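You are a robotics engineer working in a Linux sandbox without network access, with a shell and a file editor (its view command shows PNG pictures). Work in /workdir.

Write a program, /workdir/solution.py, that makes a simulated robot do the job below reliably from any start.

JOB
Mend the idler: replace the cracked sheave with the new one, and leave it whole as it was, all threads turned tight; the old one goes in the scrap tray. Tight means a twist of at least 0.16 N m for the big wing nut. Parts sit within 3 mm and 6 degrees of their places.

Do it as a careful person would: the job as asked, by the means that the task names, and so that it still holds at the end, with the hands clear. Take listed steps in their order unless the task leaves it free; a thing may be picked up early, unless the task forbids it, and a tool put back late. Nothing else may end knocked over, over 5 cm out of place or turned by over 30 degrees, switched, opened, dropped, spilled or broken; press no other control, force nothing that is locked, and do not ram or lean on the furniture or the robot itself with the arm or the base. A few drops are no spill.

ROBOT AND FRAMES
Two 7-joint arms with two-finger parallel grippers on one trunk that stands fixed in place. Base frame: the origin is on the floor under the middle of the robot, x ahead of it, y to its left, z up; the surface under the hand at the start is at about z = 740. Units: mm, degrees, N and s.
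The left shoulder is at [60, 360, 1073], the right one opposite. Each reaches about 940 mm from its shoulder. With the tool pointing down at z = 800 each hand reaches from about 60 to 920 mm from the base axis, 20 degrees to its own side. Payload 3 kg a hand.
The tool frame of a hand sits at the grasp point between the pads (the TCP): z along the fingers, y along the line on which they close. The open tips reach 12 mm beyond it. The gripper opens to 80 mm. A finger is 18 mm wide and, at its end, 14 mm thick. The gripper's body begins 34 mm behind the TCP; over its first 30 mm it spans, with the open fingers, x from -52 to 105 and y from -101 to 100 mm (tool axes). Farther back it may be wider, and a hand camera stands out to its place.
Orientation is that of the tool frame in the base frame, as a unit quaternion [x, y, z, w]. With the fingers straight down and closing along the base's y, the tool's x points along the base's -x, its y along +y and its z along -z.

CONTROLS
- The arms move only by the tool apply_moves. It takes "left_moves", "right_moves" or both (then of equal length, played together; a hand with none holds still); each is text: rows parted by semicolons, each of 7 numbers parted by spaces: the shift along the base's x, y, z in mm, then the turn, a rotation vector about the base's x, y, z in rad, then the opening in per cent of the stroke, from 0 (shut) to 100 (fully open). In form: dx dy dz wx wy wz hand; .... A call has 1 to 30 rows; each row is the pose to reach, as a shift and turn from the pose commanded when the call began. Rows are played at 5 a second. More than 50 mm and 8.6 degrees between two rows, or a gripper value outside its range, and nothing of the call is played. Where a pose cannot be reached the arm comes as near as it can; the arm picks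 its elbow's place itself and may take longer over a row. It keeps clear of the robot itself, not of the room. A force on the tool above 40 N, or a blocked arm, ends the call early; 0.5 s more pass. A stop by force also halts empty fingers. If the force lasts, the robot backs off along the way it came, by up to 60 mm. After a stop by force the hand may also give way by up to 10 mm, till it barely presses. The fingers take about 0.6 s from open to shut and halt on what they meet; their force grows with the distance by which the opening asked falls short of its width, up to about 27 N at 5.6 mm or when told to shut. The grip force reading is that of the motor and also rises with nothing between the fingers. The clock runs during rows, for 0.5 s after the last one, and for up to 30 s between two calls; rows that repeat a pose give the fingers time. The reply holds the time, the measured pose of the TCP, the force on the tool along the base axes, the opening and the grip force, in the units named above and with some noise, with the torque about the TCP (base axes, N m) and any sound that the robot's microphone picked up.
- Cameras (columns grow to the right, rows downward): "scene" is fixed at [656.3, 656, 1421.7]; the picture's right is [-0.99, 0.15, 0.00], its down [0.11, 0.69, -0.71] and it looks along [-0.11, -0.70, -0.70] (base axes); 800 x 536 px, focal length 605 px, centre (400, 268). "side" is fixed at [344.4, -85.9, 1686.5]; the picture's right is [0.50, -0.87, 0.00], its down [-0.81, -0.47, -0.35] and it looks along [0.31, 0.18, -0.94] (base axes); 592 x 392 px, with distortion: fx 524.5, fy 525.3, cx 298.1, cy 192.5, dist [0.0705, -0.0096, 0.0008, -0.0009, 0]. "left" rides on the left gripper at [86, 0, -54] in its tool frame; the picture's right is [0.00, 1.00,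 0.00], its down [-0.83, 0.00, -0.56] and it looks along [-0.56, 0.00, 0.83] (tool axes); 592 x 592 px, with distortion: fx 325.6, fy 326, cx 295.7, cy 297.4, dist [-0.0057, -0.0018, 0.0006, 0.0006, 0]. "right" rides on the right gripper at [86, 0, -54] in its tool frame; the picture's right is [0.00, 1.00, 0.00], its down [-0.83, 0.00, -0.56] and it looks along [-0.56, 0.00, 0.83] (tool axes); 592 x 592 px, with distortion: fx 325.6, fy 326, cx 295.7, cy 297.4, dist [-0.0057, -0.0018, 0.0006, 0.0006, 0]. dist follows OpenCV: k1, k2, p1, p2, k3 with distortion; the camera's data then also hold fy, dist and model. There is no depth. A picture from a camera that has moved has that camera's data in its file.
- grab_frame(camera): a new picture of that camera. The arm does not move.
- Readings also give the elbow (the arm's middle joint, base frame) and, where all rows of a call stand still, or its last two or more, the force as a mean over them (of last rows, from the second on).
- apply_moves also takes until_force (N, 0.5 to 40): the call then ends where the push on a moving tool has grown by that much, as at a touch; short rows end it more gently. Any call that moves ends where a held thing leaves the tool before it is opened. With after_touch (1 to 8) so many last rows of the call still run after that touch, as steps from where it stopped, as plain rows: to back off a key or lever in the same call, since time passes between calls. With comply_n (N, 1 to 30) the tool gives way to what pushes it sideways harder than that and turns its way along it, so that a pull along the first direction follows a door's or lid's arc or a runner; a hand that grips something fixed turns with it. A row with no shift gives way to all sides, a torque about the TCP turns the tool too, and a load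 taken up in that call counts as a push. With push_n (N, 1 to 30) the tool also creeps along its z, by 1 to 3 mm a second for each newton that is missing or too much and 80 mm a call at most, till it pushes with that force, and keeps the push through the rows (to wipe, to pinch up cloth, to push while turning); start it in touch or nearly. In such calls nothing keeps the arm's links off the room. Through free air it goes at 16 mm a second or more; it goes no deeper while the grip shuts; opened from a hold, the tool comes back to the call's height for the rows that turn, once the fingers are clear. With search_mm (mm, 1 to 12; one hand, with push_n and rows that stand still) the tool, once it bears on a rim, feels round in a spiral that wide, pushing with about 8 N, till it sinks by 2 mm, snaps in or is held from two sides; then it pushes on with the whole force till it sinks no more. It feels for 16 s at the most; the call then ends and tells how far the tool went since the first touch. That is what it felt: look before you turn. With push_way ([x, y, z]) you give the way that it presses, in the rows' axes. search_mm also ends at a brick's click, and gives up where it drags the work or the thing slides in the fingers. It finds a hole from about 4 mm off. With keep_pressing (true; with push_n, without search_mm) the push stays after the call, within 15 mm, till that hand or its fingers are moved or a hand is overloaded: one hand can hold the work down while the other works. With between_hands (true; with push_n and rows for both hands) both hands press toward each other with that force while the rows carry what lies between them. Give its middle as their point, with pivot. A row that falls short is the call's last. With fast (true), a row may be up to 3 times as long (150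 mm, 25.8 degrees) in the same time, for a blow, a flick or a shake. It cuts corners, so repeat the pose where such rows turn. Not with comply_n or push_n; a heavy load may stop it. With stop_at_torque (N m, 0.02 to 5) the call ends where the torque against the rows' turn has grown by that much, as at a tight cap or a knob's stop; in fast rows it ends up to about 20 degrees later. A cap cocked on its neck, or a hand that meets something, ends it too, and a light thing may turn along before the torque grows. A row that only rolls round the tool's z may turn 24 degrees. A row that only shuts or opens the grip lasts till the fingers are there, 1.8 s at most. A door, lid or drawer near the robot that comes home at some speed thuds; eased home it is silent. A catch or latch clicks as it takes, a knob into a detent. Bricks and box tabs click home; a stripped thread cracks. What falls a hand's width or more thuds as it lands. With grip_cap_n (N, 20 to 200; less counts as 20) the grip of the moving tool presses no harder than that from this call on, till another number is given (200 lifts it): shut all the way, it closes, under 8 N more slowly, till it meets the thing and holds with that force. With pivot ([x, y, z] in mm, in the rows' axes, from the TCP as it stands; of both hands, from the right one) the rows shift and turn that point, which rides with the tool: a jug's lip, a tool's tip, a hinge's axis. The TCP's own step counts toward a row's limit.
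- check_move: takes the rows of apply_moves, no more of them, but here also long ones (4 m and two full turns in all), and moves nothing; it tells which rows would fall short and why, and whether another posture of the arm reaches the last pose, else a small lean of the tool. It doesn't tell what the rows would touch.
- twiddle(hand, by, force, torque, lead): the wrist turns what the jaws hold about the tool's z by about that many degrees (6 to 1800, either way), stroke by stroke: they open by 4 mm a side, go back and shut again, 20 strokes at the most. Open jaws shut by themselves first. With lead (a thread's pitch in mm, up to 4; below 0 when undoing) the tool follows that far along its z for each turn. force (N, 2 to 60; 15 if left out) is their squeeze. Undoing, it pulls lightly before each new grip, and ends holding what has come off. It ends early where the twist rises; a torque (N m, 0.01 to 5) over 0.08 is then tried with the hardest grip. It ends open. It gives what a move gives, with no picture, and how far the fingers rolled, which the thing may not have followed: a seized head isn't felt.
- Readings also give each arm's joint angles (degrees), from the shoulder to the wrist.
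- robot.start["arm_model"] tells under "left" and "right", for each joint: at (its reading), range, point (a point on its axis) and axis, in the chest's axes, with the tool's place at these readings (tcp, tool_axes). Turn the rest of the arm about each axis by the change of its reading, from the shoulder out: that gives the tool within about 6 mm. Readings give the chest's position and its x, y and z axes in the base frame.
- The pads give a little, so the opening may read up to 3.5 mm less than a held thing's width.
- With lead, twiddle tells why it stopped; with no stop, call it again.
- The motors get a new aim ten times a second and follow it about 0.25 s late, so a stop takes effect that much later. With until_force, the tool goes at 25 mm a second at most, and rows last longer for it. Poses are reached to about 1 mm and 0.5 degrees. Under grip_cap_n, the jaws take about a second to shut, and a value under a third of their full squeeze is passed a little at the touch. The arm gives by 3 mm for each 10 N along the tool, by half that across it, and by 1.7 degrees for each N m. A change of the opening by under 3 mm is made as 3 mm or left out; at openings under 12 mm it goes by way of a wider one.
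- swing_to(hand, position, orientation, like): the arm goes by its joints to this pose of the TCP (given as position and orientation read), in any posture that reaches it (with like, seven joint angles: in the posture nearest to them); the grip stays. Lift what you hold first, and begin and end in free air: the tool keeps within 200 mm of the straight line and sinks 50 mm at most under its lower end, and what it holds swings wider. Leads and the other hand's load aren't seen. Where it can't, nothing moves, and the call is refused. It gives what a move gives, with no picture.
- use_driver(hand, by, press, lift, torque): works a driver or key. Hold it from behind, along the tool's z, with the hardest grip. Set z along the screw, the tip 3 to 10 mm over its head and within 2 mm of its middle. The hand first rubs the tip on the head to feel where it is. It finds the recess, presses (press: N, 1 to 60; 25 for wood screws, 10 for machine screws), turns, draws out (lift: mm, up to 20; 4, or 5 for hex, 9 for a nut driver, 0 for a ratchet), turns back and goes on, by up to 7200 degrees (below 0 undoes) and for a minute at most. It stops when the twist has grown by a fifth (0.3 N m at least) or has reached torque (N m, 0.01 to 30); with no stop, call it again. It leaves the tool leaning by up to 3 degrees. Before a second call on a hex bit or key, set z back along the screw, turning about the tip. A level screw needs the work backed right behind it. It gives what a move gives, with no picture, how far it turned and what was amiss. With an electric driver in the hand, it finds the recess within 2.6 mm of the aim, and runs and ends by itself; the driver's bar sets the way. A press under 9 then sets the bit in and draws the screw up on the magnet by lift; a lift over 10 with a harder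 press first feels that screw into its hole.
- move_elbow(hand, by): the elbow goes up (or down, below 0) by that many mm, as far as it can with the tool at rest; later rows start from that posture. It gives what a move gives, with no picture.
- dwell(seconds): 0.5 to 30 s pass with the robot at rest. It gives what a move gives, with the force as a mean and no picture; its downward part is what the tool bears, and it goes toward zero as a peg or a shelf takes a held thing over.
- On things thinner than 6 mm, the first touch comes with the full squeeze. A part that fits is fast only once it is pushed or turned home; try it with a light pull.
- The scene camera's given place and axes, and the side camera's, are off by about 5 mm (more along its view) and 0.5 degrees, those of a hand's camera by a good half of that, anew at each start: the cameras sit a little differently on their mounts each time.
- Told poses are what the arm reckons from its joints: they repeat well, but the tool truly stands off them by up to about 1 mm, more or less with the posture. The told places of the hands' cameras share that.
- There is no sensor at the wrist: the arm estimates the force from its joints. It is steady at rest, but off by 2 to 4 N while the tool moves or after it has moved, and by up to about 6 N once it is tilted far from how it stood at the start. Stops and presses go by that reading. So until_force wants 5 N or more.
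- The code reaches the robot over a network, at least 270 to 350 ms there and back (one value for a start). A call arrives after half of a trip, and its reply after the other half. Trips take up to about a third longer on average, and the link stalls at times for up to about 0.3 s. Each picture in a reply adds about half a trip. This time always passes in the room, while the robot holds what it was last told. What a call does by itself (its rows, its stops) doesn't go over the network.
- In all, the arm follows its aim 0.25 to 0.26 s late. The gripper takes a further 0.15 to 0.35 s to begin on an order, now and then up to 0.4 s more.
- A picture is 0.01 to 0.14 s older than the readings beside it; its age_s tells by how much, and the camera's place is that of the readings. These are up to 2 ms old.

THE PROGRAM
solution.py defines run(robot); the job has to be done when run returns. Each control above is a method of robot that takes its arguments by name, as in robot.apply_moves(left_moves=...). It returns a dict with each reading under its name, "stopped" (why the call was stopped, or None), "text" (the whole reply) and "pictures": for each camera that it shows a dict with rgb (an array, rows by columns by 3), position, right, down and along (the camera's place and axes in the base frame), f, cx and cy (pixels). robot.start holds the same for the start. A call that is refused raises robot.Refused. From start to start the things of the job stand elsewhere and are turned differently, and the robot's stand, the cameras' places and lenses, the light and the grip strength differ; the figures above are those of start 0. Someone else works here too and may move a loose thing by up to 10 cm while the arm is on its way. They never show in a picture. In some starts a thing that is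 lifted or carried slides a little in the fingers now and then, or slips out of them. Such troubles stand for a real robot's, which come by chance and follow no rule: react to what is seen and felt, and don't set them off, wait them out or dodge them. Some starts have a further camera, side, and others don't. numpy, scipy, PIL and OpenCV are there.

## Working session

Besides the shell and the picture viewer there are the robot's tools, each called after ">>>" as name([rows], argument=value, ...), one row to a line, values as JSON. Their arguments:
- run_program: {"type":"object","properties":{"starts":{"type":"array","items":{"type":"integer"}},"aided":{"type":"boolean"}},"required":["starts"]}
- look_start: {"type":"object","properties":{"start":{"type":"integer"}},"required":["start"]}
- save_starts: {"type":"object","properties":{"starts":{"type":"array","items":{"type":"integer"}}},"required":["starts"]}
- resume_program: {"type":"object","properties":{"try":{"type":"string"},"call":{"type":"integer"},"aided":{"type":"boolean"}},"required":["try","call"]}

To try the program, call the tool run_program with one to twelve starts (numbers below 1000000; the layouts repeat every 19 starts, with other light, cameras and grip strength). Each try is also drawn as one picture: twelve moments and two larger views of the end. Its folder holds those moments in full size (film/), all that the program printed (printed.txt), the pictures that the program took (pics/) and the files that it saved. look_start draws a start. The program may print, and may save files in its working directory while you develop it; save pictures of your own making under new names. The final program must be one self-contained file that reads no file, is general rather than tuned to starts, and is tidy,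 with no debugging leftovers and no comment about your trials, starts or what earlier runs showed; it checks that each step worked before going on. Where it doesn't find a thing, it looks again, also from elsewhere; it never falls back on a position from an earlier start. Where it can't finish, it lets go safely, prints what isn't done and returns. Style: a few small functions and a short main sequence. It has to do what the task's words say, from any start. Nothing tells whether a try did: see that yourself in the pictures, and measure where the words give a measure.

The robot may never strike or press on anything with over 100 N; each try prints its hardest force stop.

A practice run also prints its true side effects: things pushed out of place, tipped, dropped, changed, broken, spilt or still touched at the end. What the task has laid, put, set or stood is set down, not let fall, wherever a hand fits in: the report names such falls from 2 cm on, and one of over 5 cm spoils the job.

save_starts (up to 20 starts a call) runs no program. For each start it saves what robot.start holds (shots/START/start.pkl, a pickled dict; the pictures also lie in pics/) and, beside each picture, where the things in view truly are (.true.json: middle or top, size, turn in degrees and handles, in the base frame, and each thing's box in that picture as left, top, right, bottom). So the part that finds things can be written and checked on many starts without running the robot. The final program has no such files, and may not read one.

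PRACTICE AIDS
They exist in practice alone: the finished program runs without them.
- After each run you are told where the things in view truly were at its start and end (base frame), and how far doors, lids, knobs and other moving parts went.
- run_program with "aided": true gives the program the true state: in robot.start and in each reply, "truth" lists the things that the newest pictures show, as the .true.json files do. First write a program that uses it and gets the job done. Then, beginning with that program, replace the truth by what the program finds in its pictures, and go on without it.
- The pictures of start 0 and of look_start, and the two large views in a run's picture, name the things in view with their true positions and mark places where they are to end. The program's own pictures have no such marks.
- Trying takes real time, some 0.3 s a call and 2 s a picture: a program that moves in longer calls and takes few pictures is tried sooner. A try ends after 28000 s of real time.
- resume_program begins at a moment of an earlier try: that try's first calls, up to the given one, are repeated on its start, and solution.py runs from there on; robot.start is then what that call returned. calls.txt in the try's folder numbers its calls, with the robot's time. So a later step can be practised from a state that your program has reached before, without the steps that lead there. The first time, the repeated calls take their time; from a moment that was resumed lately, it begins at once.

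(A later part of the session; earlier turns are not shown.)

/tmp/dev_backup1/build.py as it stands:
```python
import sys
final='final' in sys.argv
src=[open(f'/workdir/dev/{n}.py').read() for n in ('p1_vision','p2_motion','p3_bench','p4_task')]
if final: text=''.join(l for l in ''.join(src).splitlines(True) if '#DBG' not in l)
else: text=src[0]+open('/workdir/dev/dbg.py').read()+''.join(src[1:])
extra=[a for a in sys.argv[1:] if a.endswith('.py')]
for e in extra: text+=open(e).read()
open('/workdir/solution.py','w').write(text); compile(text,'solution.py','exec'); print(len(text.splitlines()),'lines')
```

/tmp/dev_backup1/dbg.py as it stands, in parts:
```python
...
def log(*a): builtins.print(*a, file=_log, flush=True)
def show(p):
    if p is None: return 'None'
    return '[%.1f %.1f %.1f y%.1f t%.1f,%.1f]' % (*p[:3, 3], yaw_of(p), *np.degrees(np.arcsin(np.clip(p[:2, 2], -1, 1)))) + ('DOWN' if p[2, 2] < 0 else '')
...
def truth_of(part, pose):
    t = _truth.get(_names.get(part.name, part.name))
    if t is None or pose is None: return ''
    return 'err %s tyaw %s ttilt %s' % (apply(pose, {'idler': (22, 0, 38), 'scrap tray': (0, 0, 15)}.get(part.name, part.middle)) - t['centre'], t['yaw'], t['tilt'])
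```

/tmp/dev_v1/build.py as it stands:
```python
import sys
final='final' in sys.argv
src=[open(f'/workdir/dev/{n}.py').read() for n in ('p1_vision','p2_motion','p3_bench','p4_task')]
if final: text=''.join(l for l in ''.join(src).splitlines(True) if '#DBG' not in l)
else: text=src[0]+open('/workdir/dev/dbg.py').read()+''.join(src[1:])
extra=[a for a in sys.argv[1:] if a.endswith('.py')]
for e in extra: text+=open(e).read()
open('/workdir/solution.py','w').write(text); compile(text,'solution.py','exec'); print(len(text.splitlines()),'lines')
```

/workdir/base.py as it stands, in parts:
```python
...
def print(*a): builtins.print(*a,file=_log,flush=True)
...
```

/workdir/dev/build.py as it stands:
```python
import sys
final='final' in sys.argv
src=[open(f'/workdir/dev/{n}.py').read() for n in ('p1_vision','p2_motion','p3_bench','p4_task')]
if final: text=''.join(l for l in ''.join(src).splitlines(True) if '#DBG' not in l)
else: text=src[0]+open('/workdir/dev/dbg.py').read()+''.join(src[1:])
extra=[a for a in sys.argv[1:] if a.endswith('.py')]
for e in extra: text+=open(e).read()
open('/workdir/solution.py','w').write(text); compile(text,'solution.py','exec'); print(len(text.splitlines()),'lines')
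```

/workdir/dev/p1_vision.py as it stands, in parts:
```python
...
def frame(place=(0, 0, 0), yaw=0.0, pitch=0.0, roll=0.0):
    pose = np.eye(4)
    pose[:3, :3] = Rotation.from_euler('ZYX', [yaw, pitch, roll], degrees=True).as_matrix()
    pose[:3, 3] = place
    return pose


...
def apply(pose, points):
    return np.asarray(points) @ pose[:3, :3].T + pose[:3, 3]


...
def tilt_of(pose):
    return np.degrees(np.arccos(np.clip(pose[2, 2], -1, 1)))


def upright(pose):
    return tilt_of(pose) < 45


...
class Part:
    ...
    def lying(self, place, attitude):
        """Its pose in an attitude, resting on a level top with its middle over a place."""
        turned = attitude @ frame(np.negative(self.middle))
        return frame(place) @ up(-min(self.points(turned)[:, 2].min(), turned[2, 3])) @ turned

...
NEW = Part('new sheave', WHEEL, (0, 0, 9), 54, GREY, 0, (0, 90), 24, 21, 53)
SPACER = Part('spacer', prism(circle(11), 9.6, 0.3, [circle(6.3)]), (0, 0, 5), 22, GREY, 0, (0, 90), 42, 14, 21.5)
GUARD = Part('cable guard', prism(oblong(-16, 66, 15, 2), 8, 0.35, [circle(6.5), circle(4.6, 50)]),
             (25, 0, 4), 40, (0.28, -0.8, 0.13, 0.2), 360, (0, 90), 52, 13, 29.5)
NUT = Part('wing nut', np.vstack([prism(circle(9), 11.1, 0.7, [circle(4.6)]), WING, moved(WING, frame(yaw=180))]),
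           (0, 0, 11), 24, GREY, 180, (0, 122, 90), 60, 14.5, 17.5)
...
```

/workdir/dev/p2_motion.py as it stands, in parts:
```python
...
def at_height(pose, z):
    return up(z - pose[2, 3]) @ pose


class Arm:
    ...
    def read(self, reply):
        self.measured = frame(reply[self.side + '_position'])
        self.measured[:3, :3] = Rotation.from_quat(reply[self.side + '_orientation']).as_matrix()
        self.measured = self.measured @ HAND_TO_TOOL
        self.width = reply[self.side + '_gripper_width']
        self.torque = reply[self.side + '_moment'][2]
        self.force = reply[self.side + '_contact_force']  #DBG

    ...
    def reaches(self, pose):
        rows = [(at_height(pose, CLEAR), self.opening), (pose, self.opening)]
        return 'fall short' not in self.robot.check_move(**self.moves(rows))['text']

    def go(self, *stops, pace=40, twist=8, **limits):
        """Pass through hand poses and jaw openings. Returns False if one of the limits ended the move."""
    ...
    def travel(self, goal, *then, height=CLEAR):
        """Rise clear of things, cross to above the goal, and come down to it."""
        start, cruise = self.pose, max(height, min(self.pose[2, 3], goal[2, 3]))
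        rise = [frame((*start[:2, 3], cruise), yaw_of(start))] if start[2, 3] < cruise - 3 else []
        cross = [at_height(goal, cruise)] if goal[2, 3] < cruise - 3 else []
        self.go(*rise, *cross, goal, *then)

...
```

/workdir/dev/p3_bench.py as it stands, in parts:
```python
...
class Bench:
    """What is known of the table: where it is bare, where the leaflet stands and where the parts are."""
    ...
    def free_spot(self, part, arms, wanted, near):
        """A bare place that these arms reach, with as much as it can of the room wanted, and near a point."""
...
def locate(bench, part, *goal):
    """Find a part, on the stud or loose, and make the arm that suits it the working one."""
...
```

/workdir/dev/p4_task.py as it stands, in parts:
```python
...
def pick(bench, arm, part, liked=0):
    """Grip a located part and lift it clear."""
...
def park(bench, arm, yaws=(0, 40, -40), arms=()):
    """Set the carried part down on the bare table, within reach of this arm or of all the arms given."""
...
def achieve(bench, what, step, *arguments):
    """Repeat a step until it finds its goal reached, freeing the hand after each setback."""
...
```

>>> run_program(starts=[19,21,22,24,25,26,29,30], aided=true)

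```text
start 19: the program crashed; ended at 81 s after 41 calls; force stops 0; side effects: idler nut is still touched; picture: runs/025_start19/film.png
truly, at the start (base frame, mm): idler foot middle [635.0, -3.0, 778.0], turned -30.0 degrees; sheave middle [719.0, -180.0, 759.0], turned 37.0 degrees; idler spacer middle [616.0, 8.0, 787.0], turned -30.0 degrees; yellow cable guard middle [637.0, -5.0, 796.0], turned -30.0 degrees; big wing nut middle [616.0, 8.0, 811.0], turned -30.0 degrees; cracked sheave middle [616.0, 8.0, 773.0], turned -30.0 degrees; scrap tray top [650.0, 255.0, 744.0], turned -90.0 degrees; sheave board middle [708.0, -218.0, 748.0], turned -69.0 degrees; scrap tray middle [650.0, 255.0, 755.0], turned -90.0 degrees; idler leaflet middle [865.0, 36.0, 885.0], turned -88.0 degrees
truly, at the end (base frame, mm): idler foot middle [635.0, -3.0, 778.0], turned -30.0 degrees; sheave middle [719.0, -180.0, 759.0], turned 37.0 degrees; idler spacer middle [616.0, 8.0, 787.0], turned -30.0 degrees; yellow cable guard middle [637.0, -5.0, 796.0], turned -30.0 degrees; big wing nut middle [616.0, 8.0, 811.0], turned -30.0 degrees; cracked sheave middle [616.0, 8.0, 773.0], turned -30.0 degrees; scrap tray top [650.0, 255.0, 744.0], turned -90.0 degrees; idler leaflet middle [865.0, 36.0, 885.0], turned -88.0 degrees; sheave board middle [708.0, -218.0, 748.0], turned -69.0 degrees; scrap tray middle [650.0, 255.0, 755.0], turned -90.0 degrees; duster middle [724.0, 629.0, 760.0], its own corners [[654.0, 543.0, 741.0], [752.0, 586.0, 741.0], [819.0, 748.0, 758.0], [701.0, 562.0, 798.0]], 27% lying open
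Traceback (most recent call last):
  File "solution.py", line 1156, in run
    arm.go(screwed(arm.pose, arm.sweep[1]), twist=22.5); regrip(arm, arm.sweep[0])
                                                         ~~~~~~^^^^^^^^^^^^^^^^^^^
  File "solution.py", line 935, in regrip
    raise Setback('the jaws missed the wing nut')
<run_path>.Setback: the jaws missed the wing nut

start 21: the program ran to its end; ended at 189 s after 96 calls; force stops 0; side effects: none; picture: runs/025_start21/film.png
truly, at the start (base frame, mm): idler foot middle [734.0, 134.0, 778.0], turned -47.0 degrees; sheave middle [721.0, -18.0, 757.0], turned 124.0 degrees; idler spacer middle [719.0, 150.0, 787.0], turned -47.0 degrees; yellow cable guard middle [736.0, 132.0, 796.0], turned -47.0 degrees; big wing nut middle [719.0, 150.0, 811.0], turned -47.0 degrees; cracked sheave middle [719.0, 150.0, 773.0], turned -47.0 degrees; scrap tray top [700.0, 355.0, 744.0], turned -90.0 degrees; sheave board middle [766.0, -75.0, 748.0], turned -89.0 degrees; scrap tray middle [700.0, 355.0, 755.0], turned -90.0 degrees; idler leaflet middle [915.0, 119.0, 885.0], turned -90.0 degrees
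truly, at the end (base frame, mm): idler foot middle [728.0, 130.0, 778.0], turned -66.0 degrees; sheave middle [721.0, -18.0, 757.0], turned 124.0 degrees; idler spacer middle [719.0, 150.0, 787.0], turned -65.0 degrees; yellow cable guard middle [729.0, 128.0, 796.0], turned -65.0 degrees; big wing nut middle [719.0, 151.0, 811.0], turned -66.0 degrees; cracked sheave middle [719.0, 150.0, 773.0], turned -65.0 degrees; scrap tray top [700.0, 355.0, 744.0], turned -90.0 degrees; idler leaflet middle [915.0, 119.0, 885.0], turned -90.0 degrees; scrap tray middle [700.0, 355.0, 755.0], turned -90.0 degrees; sheave board middle [766.0, -75.0, 748.0], turned -89.0 degrees

start 22: the program ran to its end; ended at 171 s after 92 calls; force stops 0; side effects: none; picture: runs/025_start22/film.png
truly, at the start (base frame, mm): idler foot middle [718.0, -26.0, 778.0], turned -79.0 degrees; sheave middle [662.0, -172.0, 757.0], turned 131.0 degrees; idler spacer middle [714.0, -5.0, 787.0], turned -79.0 degrees; yellow cable guard middle [718.0, -29.0, 796.0], turned -79.0 degrees; big wing nut middle [714.0, -5.0, 811.0], turned -79.0 degrees; cracked sheave middle [714.0, -5.0, 773.0], turned -79.0 degrees; scrap tray top [700.0, 205.0, 744.0], turned -90.0 degrees; scrap tray middle [700.0, 205.0, 755.0], turned -90.0 degrees; sheave board middle [700.0, -215.0, 748.0], turned -62.0 degrees
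truly, at the end (base frame, mm): idler foot middle [711.0, -27.0, 778.0], turned -98.0 degrees; sheave middle [662.0, -172.0, 757.0], turned 131.0 degrees; idler spacer middle [714.0, -5.0, 787.0], turned -98.0 degrees; yellow cable guard middle [711.0, -30.0, 796.0], turned -97.0 degrees; big wing nut middle [714.0, -5.0, 811.0], turned -98.0 degrees; cracked sheave middle [714.0, -5.0, 773.0], turned -98.0 degrees; scrap tray top [700.0, 205.0, 744.0], turned -90.0 degrees; idler leaflet middle [914.0, 13.0, 885.0], turned -91.0 degrees; scrap tray middle [700.0, 205.0, 755.0], turned -90.0 degrees; sheave board middle [700.0, -215.0, 748.0], turned -62.0 degrees; duster middle [774.0, 579.0, 760.0], its own corners [[704.0, 493.0, 741.0], [802.0, 536.0, 741.0], [869.0, 698.0, 758.0], [751.0, 512.0, 798.0]], 27% lying open

start 24: the program crashed; ended at 71 s after 35 calls; force stops 0; side effects: none; picture: runs/025_start24/film.png
truly, at the start (base frame, mm): idler foot middle [714.0, -15.0, 778.0], turned -116.0 degrees; sheave middle [679.0, -205.0, 759.0], turned 81.0 degrees; idler spacer middle [723.0, 5.0, 787.0], turned -116.0 degrees; yellow cable guard middle [712.0, -18.0, 796.0], turned -116.0 degrees; big wing nut middle [723.0, 5.0, 811.0], turned -116.0 degrees; cracked sheave middle [723.0, 5.0, 773.0], turned -116.0 degrees; scrap tray top [650.0, 255.0, 744.0], turned -90.0 degrees; scrap tray middle [650.0, 255.0, 755.0], turned -90.0 degrees; sheave board middle [709.0, -189.0, 748.0], turned -69.0 degrees; idler leaflet middle [874.0, 29.0, 885.0], turned -91.0 degrees
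truly, at the end (base frame, mm): idler foot middle [714.0, -15.0, 778.0], turned -116.0 degrees; sheave middle [679.0, -205.0, 759.0], turned 81.0 degrees; yellow cable guard middle [712.0, -18.0, 796.0], turned -116.0 degrees; big wing nut middle [723.0, 5.0, 811.0], turned -116.0 degrees; cracked sheave middle [723.0, 5.0, 773.0], turned -116.0 degrees; scrap tray top [650.0, 255.0, 744.0], turned -90.0 degrees; idler leaflet middle [874.0, 29.0, 885.0], turned -91.0 degrees; sheave board middle [709.0, -189.0, 748.0], turned -69.0 degrees; scrap tray middle [650.0, 255.0, 755.0], turned -90.0 degrees
Traceback (most recent call last):
  File "solution.py", line 1154, in run
    locate(bench, NUT); grip_nut(bench); log('STATE start', state())
                        ~~~~~~~~^^^^^^^
  File "solution.py", line 952, in grip_nut
    place_idler(bench, [bench.look(arm)])
    ~~~~~~~~~~~^^^^^^^^^^^^^^^^^^^^^^^^^^
  File "solution.py", line 697, in place_idler
    raise Setback('the idler is not where it was')
<run_path>.Setback: the idler is not where it was

start 25: the program crashed; ended at 74 s after 35 calls; force stops 0; side effects: none; picture: runs/025_start25/film.png
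truly, at the start (base frame, mm): idler foot middle [681.0, -16.0, 778.0], turned -119.0 degrees; sheave middle [615.0, -168.0, 749.0], turned -35.0 degrees; idler spacer middle [692.0, 3.0, 787.0], turned -119.0 degrees; yellow cable guard middle [680.0, -18.0, 796.0], turned -119.0 degrees; big wing nut middle [692.0, 3.0, 811.0], turned -119.0 degrees; cracked sheave middle [692.0, 3.0, 773.0], turned -119.0 degrees; scrap tray top [650.0, 255.0, 744.0], turned -90.0 degrees; sheave board middle [704.0, -184.0, 748.0], turned -71.0 degrees; scrap tray middle [650.0, 255.0, 755.0], turned -90.0 degrees; idler leaflet middle [862.0, -9.0, 885.0], turned -88.0 degrees
truly, at the end (base frame, mm): idler foot middle [681.0, -16.0, 778.0], turned -119.0 degrees; sheave middle [615.0, -168.0, 749.0], turned -35.0 degrees; yellow cable guard middle [680.0, -18.0, 796.0], turned -119.0 degrees; big wing nut middle [692.0, 3.0, 811.0], turned -119.0 degrees; cracked sheave middle [692.0, 3.0, 773.0], turned -119.0 degrees; scrap tray top [650.0, 255.0, 744.0], turned -90.0 degrees; idler leaflet middle [862.0, -9.0, 885.0], turned -88.0 degrees; sheave board middle [704.0, -184.0, 748.0], turned -71.0 degrees; scrap tray middle [650.0, 255.0, 755.0], turned -90.0 degrees; duster middle [724.0, 629.0, 760.0], its own corners [[654.0, 543.0, 741.0], [752.0, 586.0, 741.0], [819.0, 748.0, 758.0], [701.0, 562.0, 798.0]], 27% lying open
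Traceback (most recent call last):
  File "solution.py", line 1154, in run
    locate(bench, NUT); grip_nut(bench); log('STATE start', state())
                        ~~~~~~~~^^^^^^^
  File "solution.py", line 952, in grip_nut
    place_idler(bench, [bench.look(arm)])
    ~~~~~~~~~~~^^^^^^^^^^^^^^^^^^^^^^^^^^
  File "solution.py", line 697, in place_idler
    raise Setback('the idler is not where it was')
<run_path>.Setback: the idler is not where it was

start 26: the program ran to its end; ended at 156 s after 79 calls; force stops 0; side effects: none; picture: runs/025_start26/film.png
truly, at the start (base frame, mm): idler foot middle [582.0, -34.0, 778.0], turned -102.0 degrees; sheave middle [670.0, -166.0, 759.0], turned 23.0 degrees; idler spacer middle [586.0, -13.0, 787.0], turned -102.0 degrees; yellow cable guard middle [581.0, -37.0, 796.0], turned -102.0 degrees; big wing nut middle [586.0, -13.0, 811.0], turned -102.0 degrees; cracked sheave middle [586.0, -13.0, 773.0], turned -102.0 degrees; scrap tray top [598.0, 231.0, 744.0], turned -92.0 degrees; scrap tray middle [598.0, 231.0, 755.0], turned -92.0 degrees; sheave board middle [702.0, -190.0, 748.0], turned -80.0 degrees; idler leaflet middle [871.0, 14.0, 885.0], turned -90.0 degrees
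truly, at the end (base frame, mm): idler foot middle [575.0, -32.0, 778.0], turned -122.0 degrees; sheave middle [670.0, -166.0, 759.0], turned 23.0 degrees; idler spacer middle [587.0, -13.0, 787.0], turned -122.0 degrees; yellow cable guard middle [574.0, -34.0, 796.0], turned -122.0 degrees; big wing nut middle [586.0, -13.0, 811.0], turned -122.0 degrees; cracked sheave middle [586.0, -13.0, 773.0], turned -122.0 degrees; scrap tray top [598.0, 231.0, 744.0], turned -92.0 degrees; sheave board middle [702.0, -190.0, 748.0], turned -80.0 degrees; scrap tray middle [598.0, 231.0, 755.0], turned -92.0 degrees; idler leaflet middle [871.0, 14.0, 885.0], turned -90.0 degrees; duster middle [724.0, 579.0, 760.0], its own corners [[654.0, 493.0, 741.0], [752.0, 536.0, 741.0], [819.0, 698.0, 758.0], [701.0, 512.0, 798.0]], 27% lying open

start 29: the program ran to its end; ended at 152 s after 76 calls; force stops 0; side effects: none; picture: runs/025_start29/film.png
truly, at the start (base frame, mm): idler foot middle [749.0, 75.0, 778.0], turned -127.0 degrees; sheave middle [691.0, -136.0, 759.0], turned -124.0 degrees; idler spacer middle [762.0, 93.0, 787.0], turned -127.0 degrees; yellow cable guard middle [747.0, 73.0, 796.0], turned -127.0 degrees; big wing nut middle [762.0, 93.0, 811.0], turned -127.0 degrees; cracked sheave middle [762.0, 93.0, 773.0], turned -127.0 degrees; scrap tray top [700.0, 305.0, 744.0], turned -90.0 degrees; sheave board middle [680.0, -178.0, 748.0], turned -53.0 degrees; scrap tray middle [700.0, 305.0, 755.0], turned -90.0 degrees; idler leaflet middle [916.0, 71.0, 885.0], turned -89.0 degrees
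truly, at the end (base frame, mm): idler foot middle [744.0, 80.0, 778.0], turned -146.0 degrees; sheave middle [691.0, -136.0, 759.0], turned -124.0 degrees; idler spacer middle [762.0, 93.0, 787.0], turned -145.0 degrees; yellow cable guard middle [742.0, 78.0, 796.0], turned -145.0 degrees; big wing nut middle [762.0, 93.0, 811.0], turned -146.0 degrees; cracked sheave middle [762.0, 93.0, 773.0], turned -145.0 degrees; scrap tray top [700.0, 305.0, 744.0], turned -90.0 degrees; idler leaflet middle [916.0, 71.0, 885.0], turned -89.0 degrees; scrap tray middle [700.0, 305.0, 755.0], turned -90.0 degrees; sheave board middle [680.0, -178.0, 748.0], turned -53.0 degrees

start 30: the program ran to its end; ended at 169 s after 89 calls; force stops 0; side effects: none; picture: runs/025_start30/film.png
truly, at the start (base frame, mm): idler foot middle [591.0, -40.0, 778.0], turned -128.0 degrees; sheave middle [663.0, -181.0, 749.0], turned 63.0 degrees; idler spacer middle [605.0, -23.0, 787.0], turned -128.0 degrees; yellow cable guard middle [589.0, -43.0, 796.0], turned -128.0 degrees; big wing nut middle [605.0, -23.0, 811.0], turned -128.0 degrees; cracked sheave middle [605.0, -23.0, 773.0], turned -128.0 degrees; scrap tray top [700.0, 205.0, 744.0], turned -90.0 degrees; sheave board middle [705.0, -260.0, 748.0], turned -88.0 degrees; scrap tray middle [700.0, 205.0, 755.0], turned -90.0 degrees; idler leaflet middle [909.0, -100.0, 885.0], turned -92.0 degrees
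truly, at the end (base frame, mm): idler foot middle [586.0, -35.0, 778.0], turned -147.0 degrees; sheave middle [663.0, -181.0, 749.0], turned 63.0 degrees; idler spacer middle [604.0, -23.0, 787.0], turned -147.0 degrees; yellow cable guard middle [583.0, -37.0, 796.0], turned -146.0 degrees; big wing nut middle [604.0, -23.0, 811.0], turned -147.0 degrees; cracked sheave middle [604.0, -23.0, 773.0], turned -147.0 degrees; scrap tray top [700.0, 205.0, 744.0], turned -90.0 degrees; scrap tray middle [700.0, 205.0, 755.0], turned -90.0 degrees; sheave board middle [705.0, -260.0, 748.0], turned -88.0 degrees; idler leaflet middle [909.0, -100.0, 885.0], turned -92.0 degrees; duster middle [774.0, 579.0, 760.0], its own corners [[704.0, 493.0, 741.0], [802.0, 536.0, 741.0], [869.0, 698.0, 758.0], [751.0, 512.0, 798.0]], 27% lying open
```

```bash
cd /workdir; for k in 19 24 25; do echo "== $k"; grep '^calib\|^idler\|^on stud' runs/025_start$k/log.txt | tail -4| cut -c1-120; grep '^calib' runs/025_start$k/log.txt | cut -c1-60;  tail -2 runs/025_start$k/log.txt | cut -c1-140; done; for k in 21 22 26 29 30; do echo "== $k"; grep STATE runs/025_start$k/log.txt;  awk '/STATE loose/{p=1} /STATE tight/{p=0} p' runs/025_start$k/log.txt | sed -n 's/^  go .* y\([-0-9.]*\) t[^]]*\] ->.*Mz \([-0-9.]*\) \(.\?\).*/\1:\2\3/p; s/^TWIST \(.*\)/[\1]/p' | tr '\n' ' '; echo; done
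```

```text
== 19
idler 0.58 [615.5 8.5 740.0 y-29.5 t0.0,0.0] err [-0.4  0.7  0. ] tyaw -30.0 ttilt 0
idler 0.35 [617.1 8.2 740.0 y-31.7 t0.0,0.0] err [ 0.78 -0.36  0.  ] tyaw -30.0 ttilt 0
on stud wing nut 0.45 [-0.1 -0.1 57.8 y1.7 t-0.5,0.7]
idler 0.29 [615.8 8.0 740.0 y-31.7 t0.0,0.0] err [-0.46 -0.55  0.  ] tyaw -30.0 ttilt 0
calibrate left 0.63 [612.4 9.6 746.6 y-29.8 t0.0,0.0]
  go l t76 [480.0 430.0 1040.2 y70.0 t0.0,0.0] -> [479.7 429.1 1040.6 y70.4 t-0.0,-0.2] w 80.0 E [  43  311 1395] F [0.2, -1.9, -0.5] Mz -0.
  go l t80 [480.0 430.0 1040.2 y-110.0 t0.0,0.0] -> [479.5 429.0 1040.7 y-110.2 t0.3,0.0] w 0.0 E [  35  362 1399] F [0.3, -0.9, 0.1] Mz -0.
== 24
idler 0.58 [723.1 4.8 740.0 y-115.2 t0.0,0.0] err [-0.3  -0.06  0.  ] tyaw -116.0 ttilt 0
idler 0.46 [725.7 4.0 740.0 y-115.3 t0.0,0.0] err [ 2.32 -0.91  0.  ] tyaw -116.0 ttilt 0
on stud wing nut 0.47 [-0.3 0.9 57.6 y-0.0 t-0.5,0.3]
idler 0.28 [724.4 5.4 740.0 y-115.0 t0.0,0.0] err [1.09 0.45 0.  ] tyaw -116.0 ttilt 0
calibrate left 0.57 [723.1 6.0 739.8 y-115.2 t0.0,0.0]
  pic 14 r [725.8 3.5 852.1 y64.7 t-0.3,0.1]
idler 0.28 [724.4 5.4 740.0 y-115.0 t0.0,0.0] err [1.09 0.45 0.  ] tyaw -116.0 ttilt 0
== 25
idler 0.35 [689.9 3.8 740.0 y-119.3 t0.0,0.0] err [-1.89  0.57  0.  ] tyaw -119.0 ttilt 0
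idler 0.37 [693.0 6.2 740.0 y-118.6 t0.0,0.0] err [1.49 2.85 0.  ] tyaw -119.0 ttilt 0
on stud wing nut 0.49 [0.5 -0.6 64.5 y-0.6 t0.6,-1.0]
idler 0.25 [692.3 5.9 740.0 y-119.3 t0.0,0.0] err [0.47 2.75 0.  ] tyaw -119.0 ttilt 0
calibrate left 0.60 [686.3 -0.7 741.7 y-119.3 t0.0,0.0]
  pic 14 r [693.1 6.1 857.9 y61.0 t-0.0,0.4]
idler 0.25 [692.3 5.9 740.0 y-119.3 t0.0,0.0] err [0.47 2.75 0.  ] tyaw -119.0 ttilt 0
== 21
STATE start foot [734.0, 134.0] -47 nut-foot 0 nut-hand 0
STATE loose foot [734.0, 134.0] -47 nut-foot -81 nut-hand -0
STATE tight foot [734.0, 134.0] -47 nut-foot 0 nut-hand 37
STATE more 0.81 foot [733.0, 134.0] -50 nut-foot 0 nut-hand 38
STATE more 0.78 foot [732.0, 133.0] -54 nut-foot 0 nut-hand 38
STATE more 0.71 foot [731.0, 132.0] -58 nut-foot 0 nut-hand 38
STATE more 0.79 foot [730.0, 131.0] -62 nut-foot 0 nut-hand 38
STATE more 0.78 foot [728.0, 130.0] -66 nut-foot 0 nut-hand 38
-36.3:-0.14{ -110.0:-0.04{ 70.0:0.02  -20.0:-0.03{ -110.0:-0.13{ -48.4:0.14  -50.4:0.21  -52.4:0.26  -54.4:0.19  -56.4:0.23  -58.4:0.25  -60.4:0.25  -62.4:0.32  -62.4:0.09  [0.32 0.09] -64.4:0.2  -66.4:0.21  -68.4:0.16  -70.4:0.05  -72.4:0.04  -74.4:0.04  -76.4:0.1  -78.4:0.2  -80.4:0.23  -82.4:0.29  -84.4:0.59  -84.4:0.04  [0.59 0.04] 
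== 22
STATE start foot [718.0, -26.0] -79 nut-foot 0 nut-hand -0
STATE loose foot [718.0, -26.0] -79 nut-foot 172 nut-hand -1
STATE tight foot [718.0, -26.0] -79 nut-foot 0 nut-hand 38
STATE more 0.81 foot [717.0, -26.0] -82 nut-foot 0 nut-hand 39
STATE more 0.71 foot [716.0, -27.0] -86 nut-foot 0 nut-hand 39
STATE more 0.65 foot [713.0, -27.0] -90 nut-foot 0 nut-hand 39
STATE more 0.73 foot [713.0, -27.0] -94 nut-foot 0 nut-hand 39
STATE more 0.64 foot [711.0, -27.0] -98 nut-foot 0 nut-hand 39
4.4:0.06{ -70.0:0.03{ 110.0:-0.11  20.0:-0.11{ 97.2:0.16  95.2:0.25  93.2:0.28  91.2:0.25  89.2:0.18  87.2:0.22  85.2:0.26  83.2:0.16  81.2:0.21  79.2:0.24  77.2:0.23  75.2:0.21  73.2:0.22  71.2:0.22  69.2:0.16  67.2:0.07  65.2:0.21  63.2:0.58  63.2:-0.12  [0.58 -0.12] 
== 26
STATE start foot [582.0, -34.0] -102 nut-foot 0 nut-hand -1
STATE loose foot [582.0, -34.0] -102 nut-foot 178 nut-hand -0
STATE tight foot [582.0, -34.0] -102 nut-foot 0 nut-hand 39
STATE more 0.82 foot [581.0, -34.0] -106 nut-foot 0 nut-hand 39
STATE more 0.78 foot [579.0, -34.0] -110 nut-foot 0 nut-hand 39
STATE more 0.71 foot [577.0, -34.0] -114 nut-foot 0 nut-hand 39
STATE more 0.64 foot [576.0, -33.0] -118 nut-foot 0 nut-hand 39
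STATE more 0.77 foot [575.0, -32.0] -122 nut-foot 0 nut-hand 39
-13.3:0.16{ -70.0:0.09{ 110.0:0.03  20.0:-0.23{ 44.9:0.2  42.9:0.24  40.9:0.39  40.9:-0.01  [0.39 -0.01] 38.9:0.83  38.9:0.05  [0.83 0.05] 
== 29
STATE start foot [749.0, 75.0] -126 nut-foot 0 nut-hand 1
STATE loose foot [748.0, 75.0] -126 nut-foot 178 nut-hand 0
STATE tight foot [749.0, 75.0] -127 nut-foot 0 nut-hand 37
STATE more 0.73 foot [748.0, 75.0] -129 nut-foot 0 nut-hand 39
STATE more 0.74 foot [747.0, 77.0] -133 nut-foot 0 nut-hand 39
STATE more 0.73 foot [746.0, 78.0] -138 nut-foot 0 nut-hand 38
STATE more 0.73 foot [745.0, 79.0] -142 nut-foot 0 nut-hand 38
STATE more 0.66 foot [744.0, 80.0] -146 nut-foot 0 nut-hand 38
-38.1:0.0{ -110.0:-0.05{ 70.0:0.03  -20.0:-0.06{ 15.8:0.65  15.8:-0.08  [0.65 -0.08] 
== 30
STATE start foot [591.0, -40.0] -128 nut-foot 0 nut-hand 1
STATE loose foot [591.0, -40.0] -128 nut-foot -157 nut-hand -0
STATE tight foot [591.0, -40.0] -128 nut-foot 0 nut-hand 38
STATE more 0.85 foot [590.0, -40.0] -131 nut-foot 0 nut-hand 39
STATE more 0.58 foot [589.0, -39.0] -136 nut-foot 0 nut-hand 38
STATE more 0.69 foot [588.0, -38.0] -139 nut-foot 0 nut-hand 39
STATE more 0.61 foot [587.0, -37.0] -143 nut-foot 0 nut-hand 39
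STATE more 0.86 foot [586.0, -35.0] -147 nut-foot 0 nut-hand 39
-13.7:0.08{ -70.0:0.01{ 110.0:-0.12  20.0:0.1{ 50.4:0.1  48.4:0.07  46.4:0.08  44.4:0.14  42.4:0.14  40.4:0.2  38.4:0.17  36.4:0.09  34.4:0.11  32.4:0.12  30.4:0.02  28.4:0.03  26.4:0.07  -61.2:0.0{ 13.7:0.6  13.7:-0.07  [0.6 -0.07] 
```

```bash
cd /workdir; cat > dev/x5.py <<'EOF'

# practice only: tumble a part again and again, and stand it up
def tumble(bench, arm):
    part = arm.load; spot = bench.free_spot(part, [arm], 115, (640, 120 * arm.sign))
    for _ in range(30):
        yaw = arm.sign * _rng.uniform(-100, 75)
        if part is NUT: hand = frame(spot + [0, 0, 75], yaw, _rng.uniform(0, 30), _rng.choice([-1, 1]) * _rng.uniform(30, 38))
        elif part is GUARD: hand = frame(spot + [0, 0, 72], yaw, 0, _rng.choice([-1, 1]) * 42)
        else: hand = frame(spot + [0, 0, 58], arm.sign * _rng.uniform(40, 80), _rng.uniform(58, 68))
        if arm.reaches(hand) and abs(apply(hand, (0, 0, 300))[1]) < 400: break
    arm.travel(at_height(hand, 870)); arm.go(hand); arm.load = None
    log('TUMBLE', part.name, show(hand), show(arm.measured))
    arm.go(70, hand, at_height(hand, 880)); bench.poses[part] = part.lying(spot, frame())
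    arm.travel(frame((*spot[:2], 900)))
def cycle(bench, part):
    locate(bench, part, *([bench.stud] if part in bench.stack else [])); arm = bench.busy
    ok = upright(bench.poses[part]); log('STATE', part.name, 'tilt %.0f' % tilt_of(bench.poses[part]), truth_of(part, bench.poses[part]))
    pick(bench, arm, part)
    if ok: tumble(bench, arm); return True
    park(bench, arm); return False
def run(robot):
    global _rng
    _rng = np.random.default_rng(int(robot.start['pictures']['left']['rgb'].sum()))
    bench = Bench(robot); achieve(bench, 'bearings', get_bearings)
    for arm in bench.arms: achieve(bench, 'cal', calibrate, arm)
    achieve(bench, 'unscrew', unscrew)
    for part, n in PLAN:
        for other in (GUARD, SPACER):
            if part is other: achieve(bench, 'off', take_off, other)
        for k in range(n): achieve(bench, 'cycle', cycle, part)
        def stand(bench):
            locate(bench, part); log('STATE', part.name, 'tilt %.0f' % tilt_of(bench.poses[part]), truth_of(part, bench.poses[part]))
            if upright(bench.poses[part]): return True
            pick(bench, bench.busy, part); park(bench, bench.busy)
        achieve(bench, 'stand', stand)
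PLAN = [(NUT, 5), (GUARD, 3), (SPACER, 3), (NEW, 3)]
EOF
python3 dev/build.py dev/x5.py
```

```text
1180 lines
```

>>> run_program(starts=[2,4,7,9,12,15], aided=true)

```text
start 2: the program ran to its end; ended at 960 s after 635 calls; force stops 0; side effects: none; picture: runs/026_start2/film.png
truly, at the start (base frame, mm): idler foot middle [734.0, 134.0, 778.0], turned -47.0 degrees; sheave middle [721.0, -18.0, 757.0], turned 124.0 degrees; idler spacer middle [719.0, 150.0, 787.0], turned -47.0 degrees; yellow cable guard middle [736.0, 132.0, 796.0], turned -47.0 degrees; big wing nut middle [719.0, 150.0, 811.0], turned -47.0 degrees; cracked sheave middle [719.0, 150.0, 773.0], turned -47.0 degrees; scrap tray top [700.0, 355.0, 744.0], turned -90.0 degrees; sheave board middle [766.0, -75.0, 748.0], turned -89.0 degrees; idler leaflet middle [915.0, 119.0, 885.0], turned -90.0 degrees; scrap tray middle [700.0, 355.0, 755.0], turned -90.0 degrees
truly, at the end (base frame, mm): idler foot middle [734.0, 134.0, 778.0], turned -47.0 degrees; sheave middle [687.0, -193.0, 749.0], turned -55.0 degrees; idler spacer middle [567.0, 203.0, 745.0], turned 105.0 degrees; yellow cable guard middle [585.0, 50.0, 744.0], turned -108.0 degrees; big wing nut middle [626.0, -138.0, 751.0], turned 64.0 degrees; cracked sheave middle [719.0, 150.0, 773.0], turned -47.0 degrees; scrap tray top [700.0, 355.0, 744.0], turned -90.0 degrees; sheave board middle [766.0, -75.0, 748.0], turned -89.0 degrees; idler leaflet middle [915.0, 119.0, 885.0], turned -90.0 degrees; scrap tray middle [700.0, 355.0, 755.0], turned -90.0 degrees
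cycle: the wing nut slipped; trying again
stand: the wing nut slipped; trying again
cycle: the cable guard slipped; trying again
cycle: the new sheave slipped; trying again

start 4: the program ran to its end; ended at 1872 s after 1189 calls; force stops 2, the hardest at 52 N; side effects: none; picture: runs/026_start4/film.png
truly, at the start (base frame, mm): idler foot middle [662.0, -127.0, 778.0], turned -100.0 degrees; sheave middle [734.0, -337.0, 758.0], turned 137.0 degrees; idler spacer middle [666.0, -105.0, 787.0], turned -100.0 degrees; yellow cable guard middle [662.0, -130.0, 796.0], turned -100.0 degrees; big wing nut middle [666.0, -105.0, 811.0], turned -100.0 degrees; cracked sheave middle [666.0, -105.0, 773.0], turned -100.0 degrees; scrap tray top [700.0, 155.0, 744.0], turned -90.0 degrees; scrap tray middle [700.0, 155.0, 755.0], turned -90.0 degrees; sheave board middle [679.0, -298.0, 748.0], turned -70.0 degrees
truly, at the end (base frame, mm): idler foot middle [663.0, -127.0, 778.0], turned -100.0 degrees; sheave middle [534.0, -193.0, 749.0], turned -70.0 degrees; yellow cable guard middle [571.0, -12.0, 744.0], turned -126.0 degrees; big wing nut middle [565.0, 86.0, 751.0], turned 161.0 degrees; cracked sheave middle [667.0, -105.0, 773.0], turned -96.0 degrees; scrap tray top [705.0, 155.0, 744.0], turned -94.0 degrees; sheave board middle [679.0, -298.0, 748.0], turned -70.0 degrees; idler leaflet middle [918.0, -125.0, 885.0], turned -90.0 degrees; scrap tray middle [705.0, 155.0, 755.0], turned -94.0 degrees; duster middle [774.0, 529.0, 760.0], its own corners [[704.0, 443.0, 741.0], [802.0, 486.0, 741.0], [869.0, 648.0, 758.0], [751.0, 462.0, 798.0]], 27% lying open
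cycle: the wing nut slipped; trying again
cycle: the wing nut slipped; trying again
cycle: the wing nut slipped; trying again
cycle: the wing nut slipped; trying again
cycle: the wing nut had to be drawn clear first; trying again
cycle: the wing nut is not where it was; trying again
cycle: the wing nut had to be drawn clear first; trying again
cycle: the wing nut slipped; trying again
cycle: the wing nut slipped; trying again
cycle: stopped in row 6 (left hand): the force on the tool passed its limit at 52 N (the readings are from after the stop); the commanded pose is now the measured one; trying again
cycle: the wing nut slipped; trying again
cycle: the wing nut is not where it was; trying again
cycle: the wing nut slipped; trying again
cycle: the wing nut slipped; trying again
cycle: the wing nut slipped; trying again
cycle: the wing nut had to be drawn clear first; trying again
cycle: the wing nut slipped; trying again
stand: stopped in row 1 (left hand): the force on the tool passed its limit at 40 N (the readings are from after the stop); the commanded pose is now the measured one; trying again
stand: the wing nut slipped; trying again
cycle: the new sheave slipped; trying again

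start 7: the program ran to its end; ended at 1178 s after 795 calls; force stops 0; side effects: none; picture: runs/026_start7/film.png
truly, at the start (base frame, mm): idler foot middle [582.0, -34.0, 778.0], turned -102.0 degrees; sheave middle [670.0, -166.0, 759.0], turned 23.0 degrees; idler spacer middle [586.0, -13.0, 787.0], turned -102.0 degrees; yellow cable guard middle [581.0, -37.0, 796.0], turned -102.0 degrees; big wing nut middle [586.0, -13.0, 811.0], turned -102.0 degrees; cracked sheave middle [586.0, -13.0, 773.0], turned -102.0 degrees; scrap tray top [598.0, 231.0, 744.0], turned -92.0 degrees; scrap tray middle [598.0, 231.0, 755.0], turned -92.0 degrees; sheave board middle [702.0, -190.0, 748.0], turned -80.0 degrees; duster middle [724.0, 579.0, 760.0], its own corners [[654.0, 493.0, 741.0], [752.0, 536.0, 741.0], [819.0, 698.0, 758.0], [701.0, 512.0, 798.0]], 27% lying open; idler leaflet middle [871.0, 14.0, 885.0], turned -90.0 degrees
truly, at the end (base frame, mm): 
cycle: the wing nut slipped; trying again
cycle: the wing nut slipped; trying again
cycle: the wing nut slipped; trying again
cycle: the wing nut slipped; trying again
cycle: the wing nut slipped; trying again
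cycle: the wing nut slipped; trying again
cycle: the wing nut slipped; trying again
cycle: the spacer slipped; trying again
cycle: the new sheave slipped; trying again

start 9: the program ran to its end; ended at 1223 s after 811 calls; force stops 1, the hardest at 40 N; side effects: none; picture: runs/026_start9/film.png
truly, at the start (base frame, mm): idler foot middle [638.0, 85.0, 778.0], turned -50.0 degrees; sheave middle [713.0, -101.0, 757.0], turned 64.0 degrees; idler spacer middle [624.0, 102.0, 787.0], turned -50.0 degrees; yellow cable guard middle [640.0, 83.0, 796.0], turned -50.0 degrees; big wing nut middle [624.0, 102.0, 811.0], turned -50.0 degrees; cracked sheave middle [624.0, 102.0, 773.0], turned -50.0 degrees; scrap tray top [700.0, 355.0, 744.0], turned -90.0 degrees; sheave board middle [769.0, -113.0, 748.0], turned -92.0 degrees; scrap tray middle [700.0, 355.0, 755.0], turned -90.0 degrees
truly, at the end (base frame, mm): idler foot middle [638.0, 85.0, 778.0], turned -50.0 degrees; sheave middle [626.0, -207.0, 749.0], turned -103.0 degrees; idler spacer middle [740.0, 181.0, 745.0], turned 160.0 degrees; yellow cable guard middle [560.0, 242.0, 744.0], turned 21.0 degrees; big wing nut middle [589.0, -82.0, 751.0], turned 46.0 degrees; cracked sheave middle [624.0, 102.0, 773.0], turned -50.0 degrees; scrap tray top [700.0, 355.0, 744.0], turned -90.0 degrees; sheave board middle [769.0, -113.0, 748.0], turned -92.0 degrees; scrap tray middle [700.0, 355.0, 755.0], turned -90.0 degrees
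cycle: stopped in row 1 (right hand): the force on the tool passed its limit at 40 N (the readings are from after the stop); the commanded pose is now the measured one; trying again
cycle: the cable guard had to be drawn clear first; trying again
cycle: the cable guard had to be drawn clear first; trying again
cycle: the cable guard had to be drawn clear first; trying again
cycle: the cable guard had to be drawn clear first; trying again
cycle: the cable guard had to be drawn clear first; trying again
cycle: the cable guard had to be drawn clear first; trying again
cycle: the cable guard had to be drawn clear first; trying again
cycle: the left hand fell short; trying again

start 12: the program ran to its end; ended at 852 s after 537 calls; force stops 0; side effects: none; picture: runs/026_start12/film.png
truly, at the start (base frame, mm): idler foot middle [740.0, 93.0, 778.0], turned -139.0 degrees; sheave middle [746.0, -114.0, 759.0], turned -13.0 degrees; idler spacer middle [757.0, 108.0, 787.0], turned -139.0 degrees; yellow cable guard middle [738.0, 91.0, 796.0], turned -139.0 degrees; big wing nut middle [757.0, 108.0, 811.0], turned -139.0 degrees; cracked sheave middle [757.0, 108.0, 773.0], turned -139.0 degrees; scrap tray top [642.0, 388.0, 744.0], turned -93.0 degrees; sheave board middle [690.0, -96.0, 748.0], turned -66.0 degrees; scrap tray middle [642.0, 388.0, 755.0], turned -93.0 degrees; idler leaflet middle [915.0, 169.0, 885.0], turned -88.0 degrees
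truly, at the end (base frame, mm): idler foot middle [740.0, 94.0, 778.0], turned -139.0 degrees; sheave middle [738.0, -201.0, 749.0], turned 138.0 degrees; idler spacer middle [557.0, -11.0, 745.0], turned 33.0 degrees; yellow cable guard middle [636.0, 201.0, 744.0], turned 116.0 degrees; big wing nut middle [581.0, 110.0, 751.0], turned -47.0 degrees; cracked sheave middle [756.0, 108.0, 773.0], turned -139.0 degrees; scrap tray top [642.0, 388.0, 744.0], turned -93.0 degrees; sheave board middle [690.0, -96.0, 748.0], turned -66.0 degrees; scrap tray middle [642.0, 388.0, 755.0], turned -93.0 degrees; idler leaflet middle [915.0, 169.0, 885.0], turned -88.0 degrees
cycle: the wing nut is not where it was; trying again
stand: the cable guard had to be drawn clear first; trying again

start 15: the program ran to its end; ended at 1169 s after 713 calls; force stops 1, the hardest at 40 N; side effects: none; picture: runs/026_start15/film.png
truly, at the start (base frame, mm): idler foot middle [662.0, 124.0, 778.0], turned -128.0 degrees; sheave middle [630.0, -47.0, 759.0], turned -119.0 degrees; idler spacer middle [675.0, 141.0, 787.0], turned -128.0 degrees; yellow cable guard middle [660.0, 121.0, 796.0], turned -128.0 degrees; big wing nut middle [675.0, 141.0, 811.0], turned -128.0 degrees; cracked sheave middle [675.0, 141.0, 773.0], turned -128.0 degrees; scrap tray top [650.0, 355.0, 744.0], turned -90.0 degrees; sheave board middle [664.0, -80.0, 748.0], turned -92.0 degrees; scrap tray middle [650.0, 355.0, 755.0], turned -90.0 degrees
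truly, at the end (base frame, mm): idler foot middle [662.0, 124.0, 778.0], turned -128.0 degrees; sheave middle [664.0, -191.0, 749.0], turned 33.0 degrees; idler spacer middle [549.0, 157.0, 745.0], turned -72.0 degrees; yellow cable guard middle [564.0, -188.0, 744.0], turned 106.0 degrees; big wing nut middle [514.0, 159.0, 751.0], turned -47.0 degrees; cracked sheave middle [675.0, 141.0, 773.0], turned -128.0 degrees; scrap tray top [650.0, 355.0, 744.0], turned -90.0 degrees; sheave board middle [664.0, -80.0, 748.0], turned -92.0 degrees; scrap tray middle [650.0, 355.0, 755.0], turned -90.0 degrees; idler leaflet middle [864.0, 133.0, 885.0], turned -87.0 degrees
cycle: the wing nut slipped; trying again
cycle: the wing nut slipped; trying again
cycle: the wing nut slipped; trying again
cycle: the cable guard had to be drawn clear first; trying again
cycle: the cable guard had to be drawn clear first; trying again
cycle: the cable guard had to be drawn clear first; trying again
stand: the spacer slipped; trying again
stand: the spacer slipped; trying again
```

```bash
cd /workdir; for k in 2 4 7 9 12 15; do f=runs/026_start$k/log.txt; echo "== $k: $(sed -n 's/^STATE \([a-z]*\).* tilt \([0-9]*\) .*ttilt \([0-9]*\).*/\2(\3)/p; s/^TUMBLE \([a-z]*\).*/|\1/p; s/^SETBACK.*slipped/SLIP/p; s/^SETBACK.*drawn.*/DRAG/p; s/^SETBACK.*force.*/FORCE/p; s/^SETBACK.*not where.*/MOVED/p; s/^SETBACK.*short.*/SHORT/p; s/^SETBACK.*missed.*/MISS/p' $f | tr '\n' ' ')"; python3 - <<EOF
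import re,numpy as np
E=np.array([[int(x) for x in m.split()] for m in re.findall(r' E \[([-\d ]*)\]',open('$f').read())])
print('   elbow |y| max',abs(E[:,1]).max(),'z min',E[:,2].min())
EOF
done
```

```text
== 2: 0(0) |wing 117(122) 116(122) 95(90) 0(0) SLIP 0(0) |wing 0(0) |wing 122(122) 91(90) 0(0) |wing 0(0) |wing 88(90) SLIP 0(0) 0(0) |cable 0(0) |cable 0(0) SLIP 0(0) |cable 0(0) 0(0) |spacer 0(0) |spacer 0(0) |spacer 0(0) 18(18) |new 0(0) SLIP 0(0) |new 0(0) |new 0(0) 
   elbow |y| max 423 z min 1116
== 4: 0(0) |wing 82(90) 85(90) 89(90) 84(90) SLIP 89(90) SLIP 123(122) 87(90) 88(90) SLIP 0(0) SLIP 118(122) DRAG 58(90) MOVED 86(90) DRAG 95(90) 84(90) 0(0) |wing 121(122) 113(122) 114(122) SLIP 115(122) 98(90) 0(0) |wing 123(122) 113(122) SLIP 123(122) 56(122) FORCE 121(122) SLIP 116(122) 99(90) MOVED 98(90) 0(0) |wing 82(90) SLIP 117(122) SLIP 122(122) 117(122) 98(90) SLIP 89(90) DRAG 90(90) 84(90) SLIP 123(122) 122(122) 100(90) 0(0) |wing 123(122) 114(122) FORCE 114(122) 100(90) SLIP 0(0) 0(0) |cable 0(180) |cable 0(0) |cable 0(0) 0(0) |spacer 89(90) 0(0) |spacer 0(0) |spacer 0(0) 19(20) SLIP 8(7) |new 0(0) |new 0(0) |new 0(0) 
   elbow |y| max 526 z min 1157
== 7: 0(0) |wing 92(90) 0(0) SLIP 97(90) SLIP 96(90) 0(0) |wing 90(90) SLIP 0(0) |wing 96(90) 0(0) |wing 122(122) SLIP 114(122) 116(122) 94(90) SLIP 87(90) SLIP 85(90) 0(0) SLIP 0(0) |wing 97(90) 0(0) 0(0) |cable 0(0) |cable 0(0) |cable 0(0) 0(0) SLIP 0(0) |spacer 0(0) |spacer 96(0) 0(0) |spacer 0(0) 0(0) |new 0(0) SLIP 0(0) |new 0(0) |new 0(0) 
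   elbow |y| max 459 z min 1033
== 9: 0(0) |wing 0(0) |wing 122(122) 91(90) 91(90) FORCE 91(90) 88(90) 0(0) |wing 0(0) |wing 86(90) 122(122) 116(122) 100(90) 0(0) |wing 90(90) 88(90) 0(0) 0(0) |cable 89(90) DRAG 92(90) DRAG 91(90) DRAG 91(90) DRAG 90(90) DRAG 91(90) DRAG 91(90) DRAG 0(90) |cable 0(180) |cable 0(180) 0(0) |spacer 91(90) 0(0) SHORT 0(0) |spacer 0(0) |spacer 0(0) 20(20) |new 0(0) |new 0(0) |new 0(0) 
   elbow |y| max 490 z min 998
== 12: 0(0) |wing 123(122) 88(90) 0(0) MOVED 0(0) |wing 99(90) 0(0) |wing 0(0) |wing 98(90) 0(0) |wing 97(90) 0(0) 0(0) |cable 0(0) |cable 0(0) |cable 91(90) DRAG 0(180) 0(0) |spacer 0(0) |spacer 0(0) |spacer 0(0) 1(0) |new 0(0) |new 0(0) |new 0(0) 
   elbow |y| max 499 z min 1122
== 15: 0(0) |wing 86(90) 0(0) |wing 91(90) 85(90) 83(90) 83(90) SLIP 84(90) 89(90) 90(90) 89(90) 0(0) |wing 79(90) SLIP 0(0) |wing 123(122) 96(90) 0(0) SLIP 0(0) |wing 93(90) 0(0) 0(0) |cable 89(90) DRAG 89(90) DRAG 0(90) |cable 84(90) DRAG 0(90) |cable 0(0) 0(0) |spacer 0(0) |spacer 0(0) |spacer 88(90) SLIP 86(90) SLIP 0(180) 1(0) |new 0(0) |new 0(0) |new 0(0) 
   elbow |y| max 483 z min 1093
```

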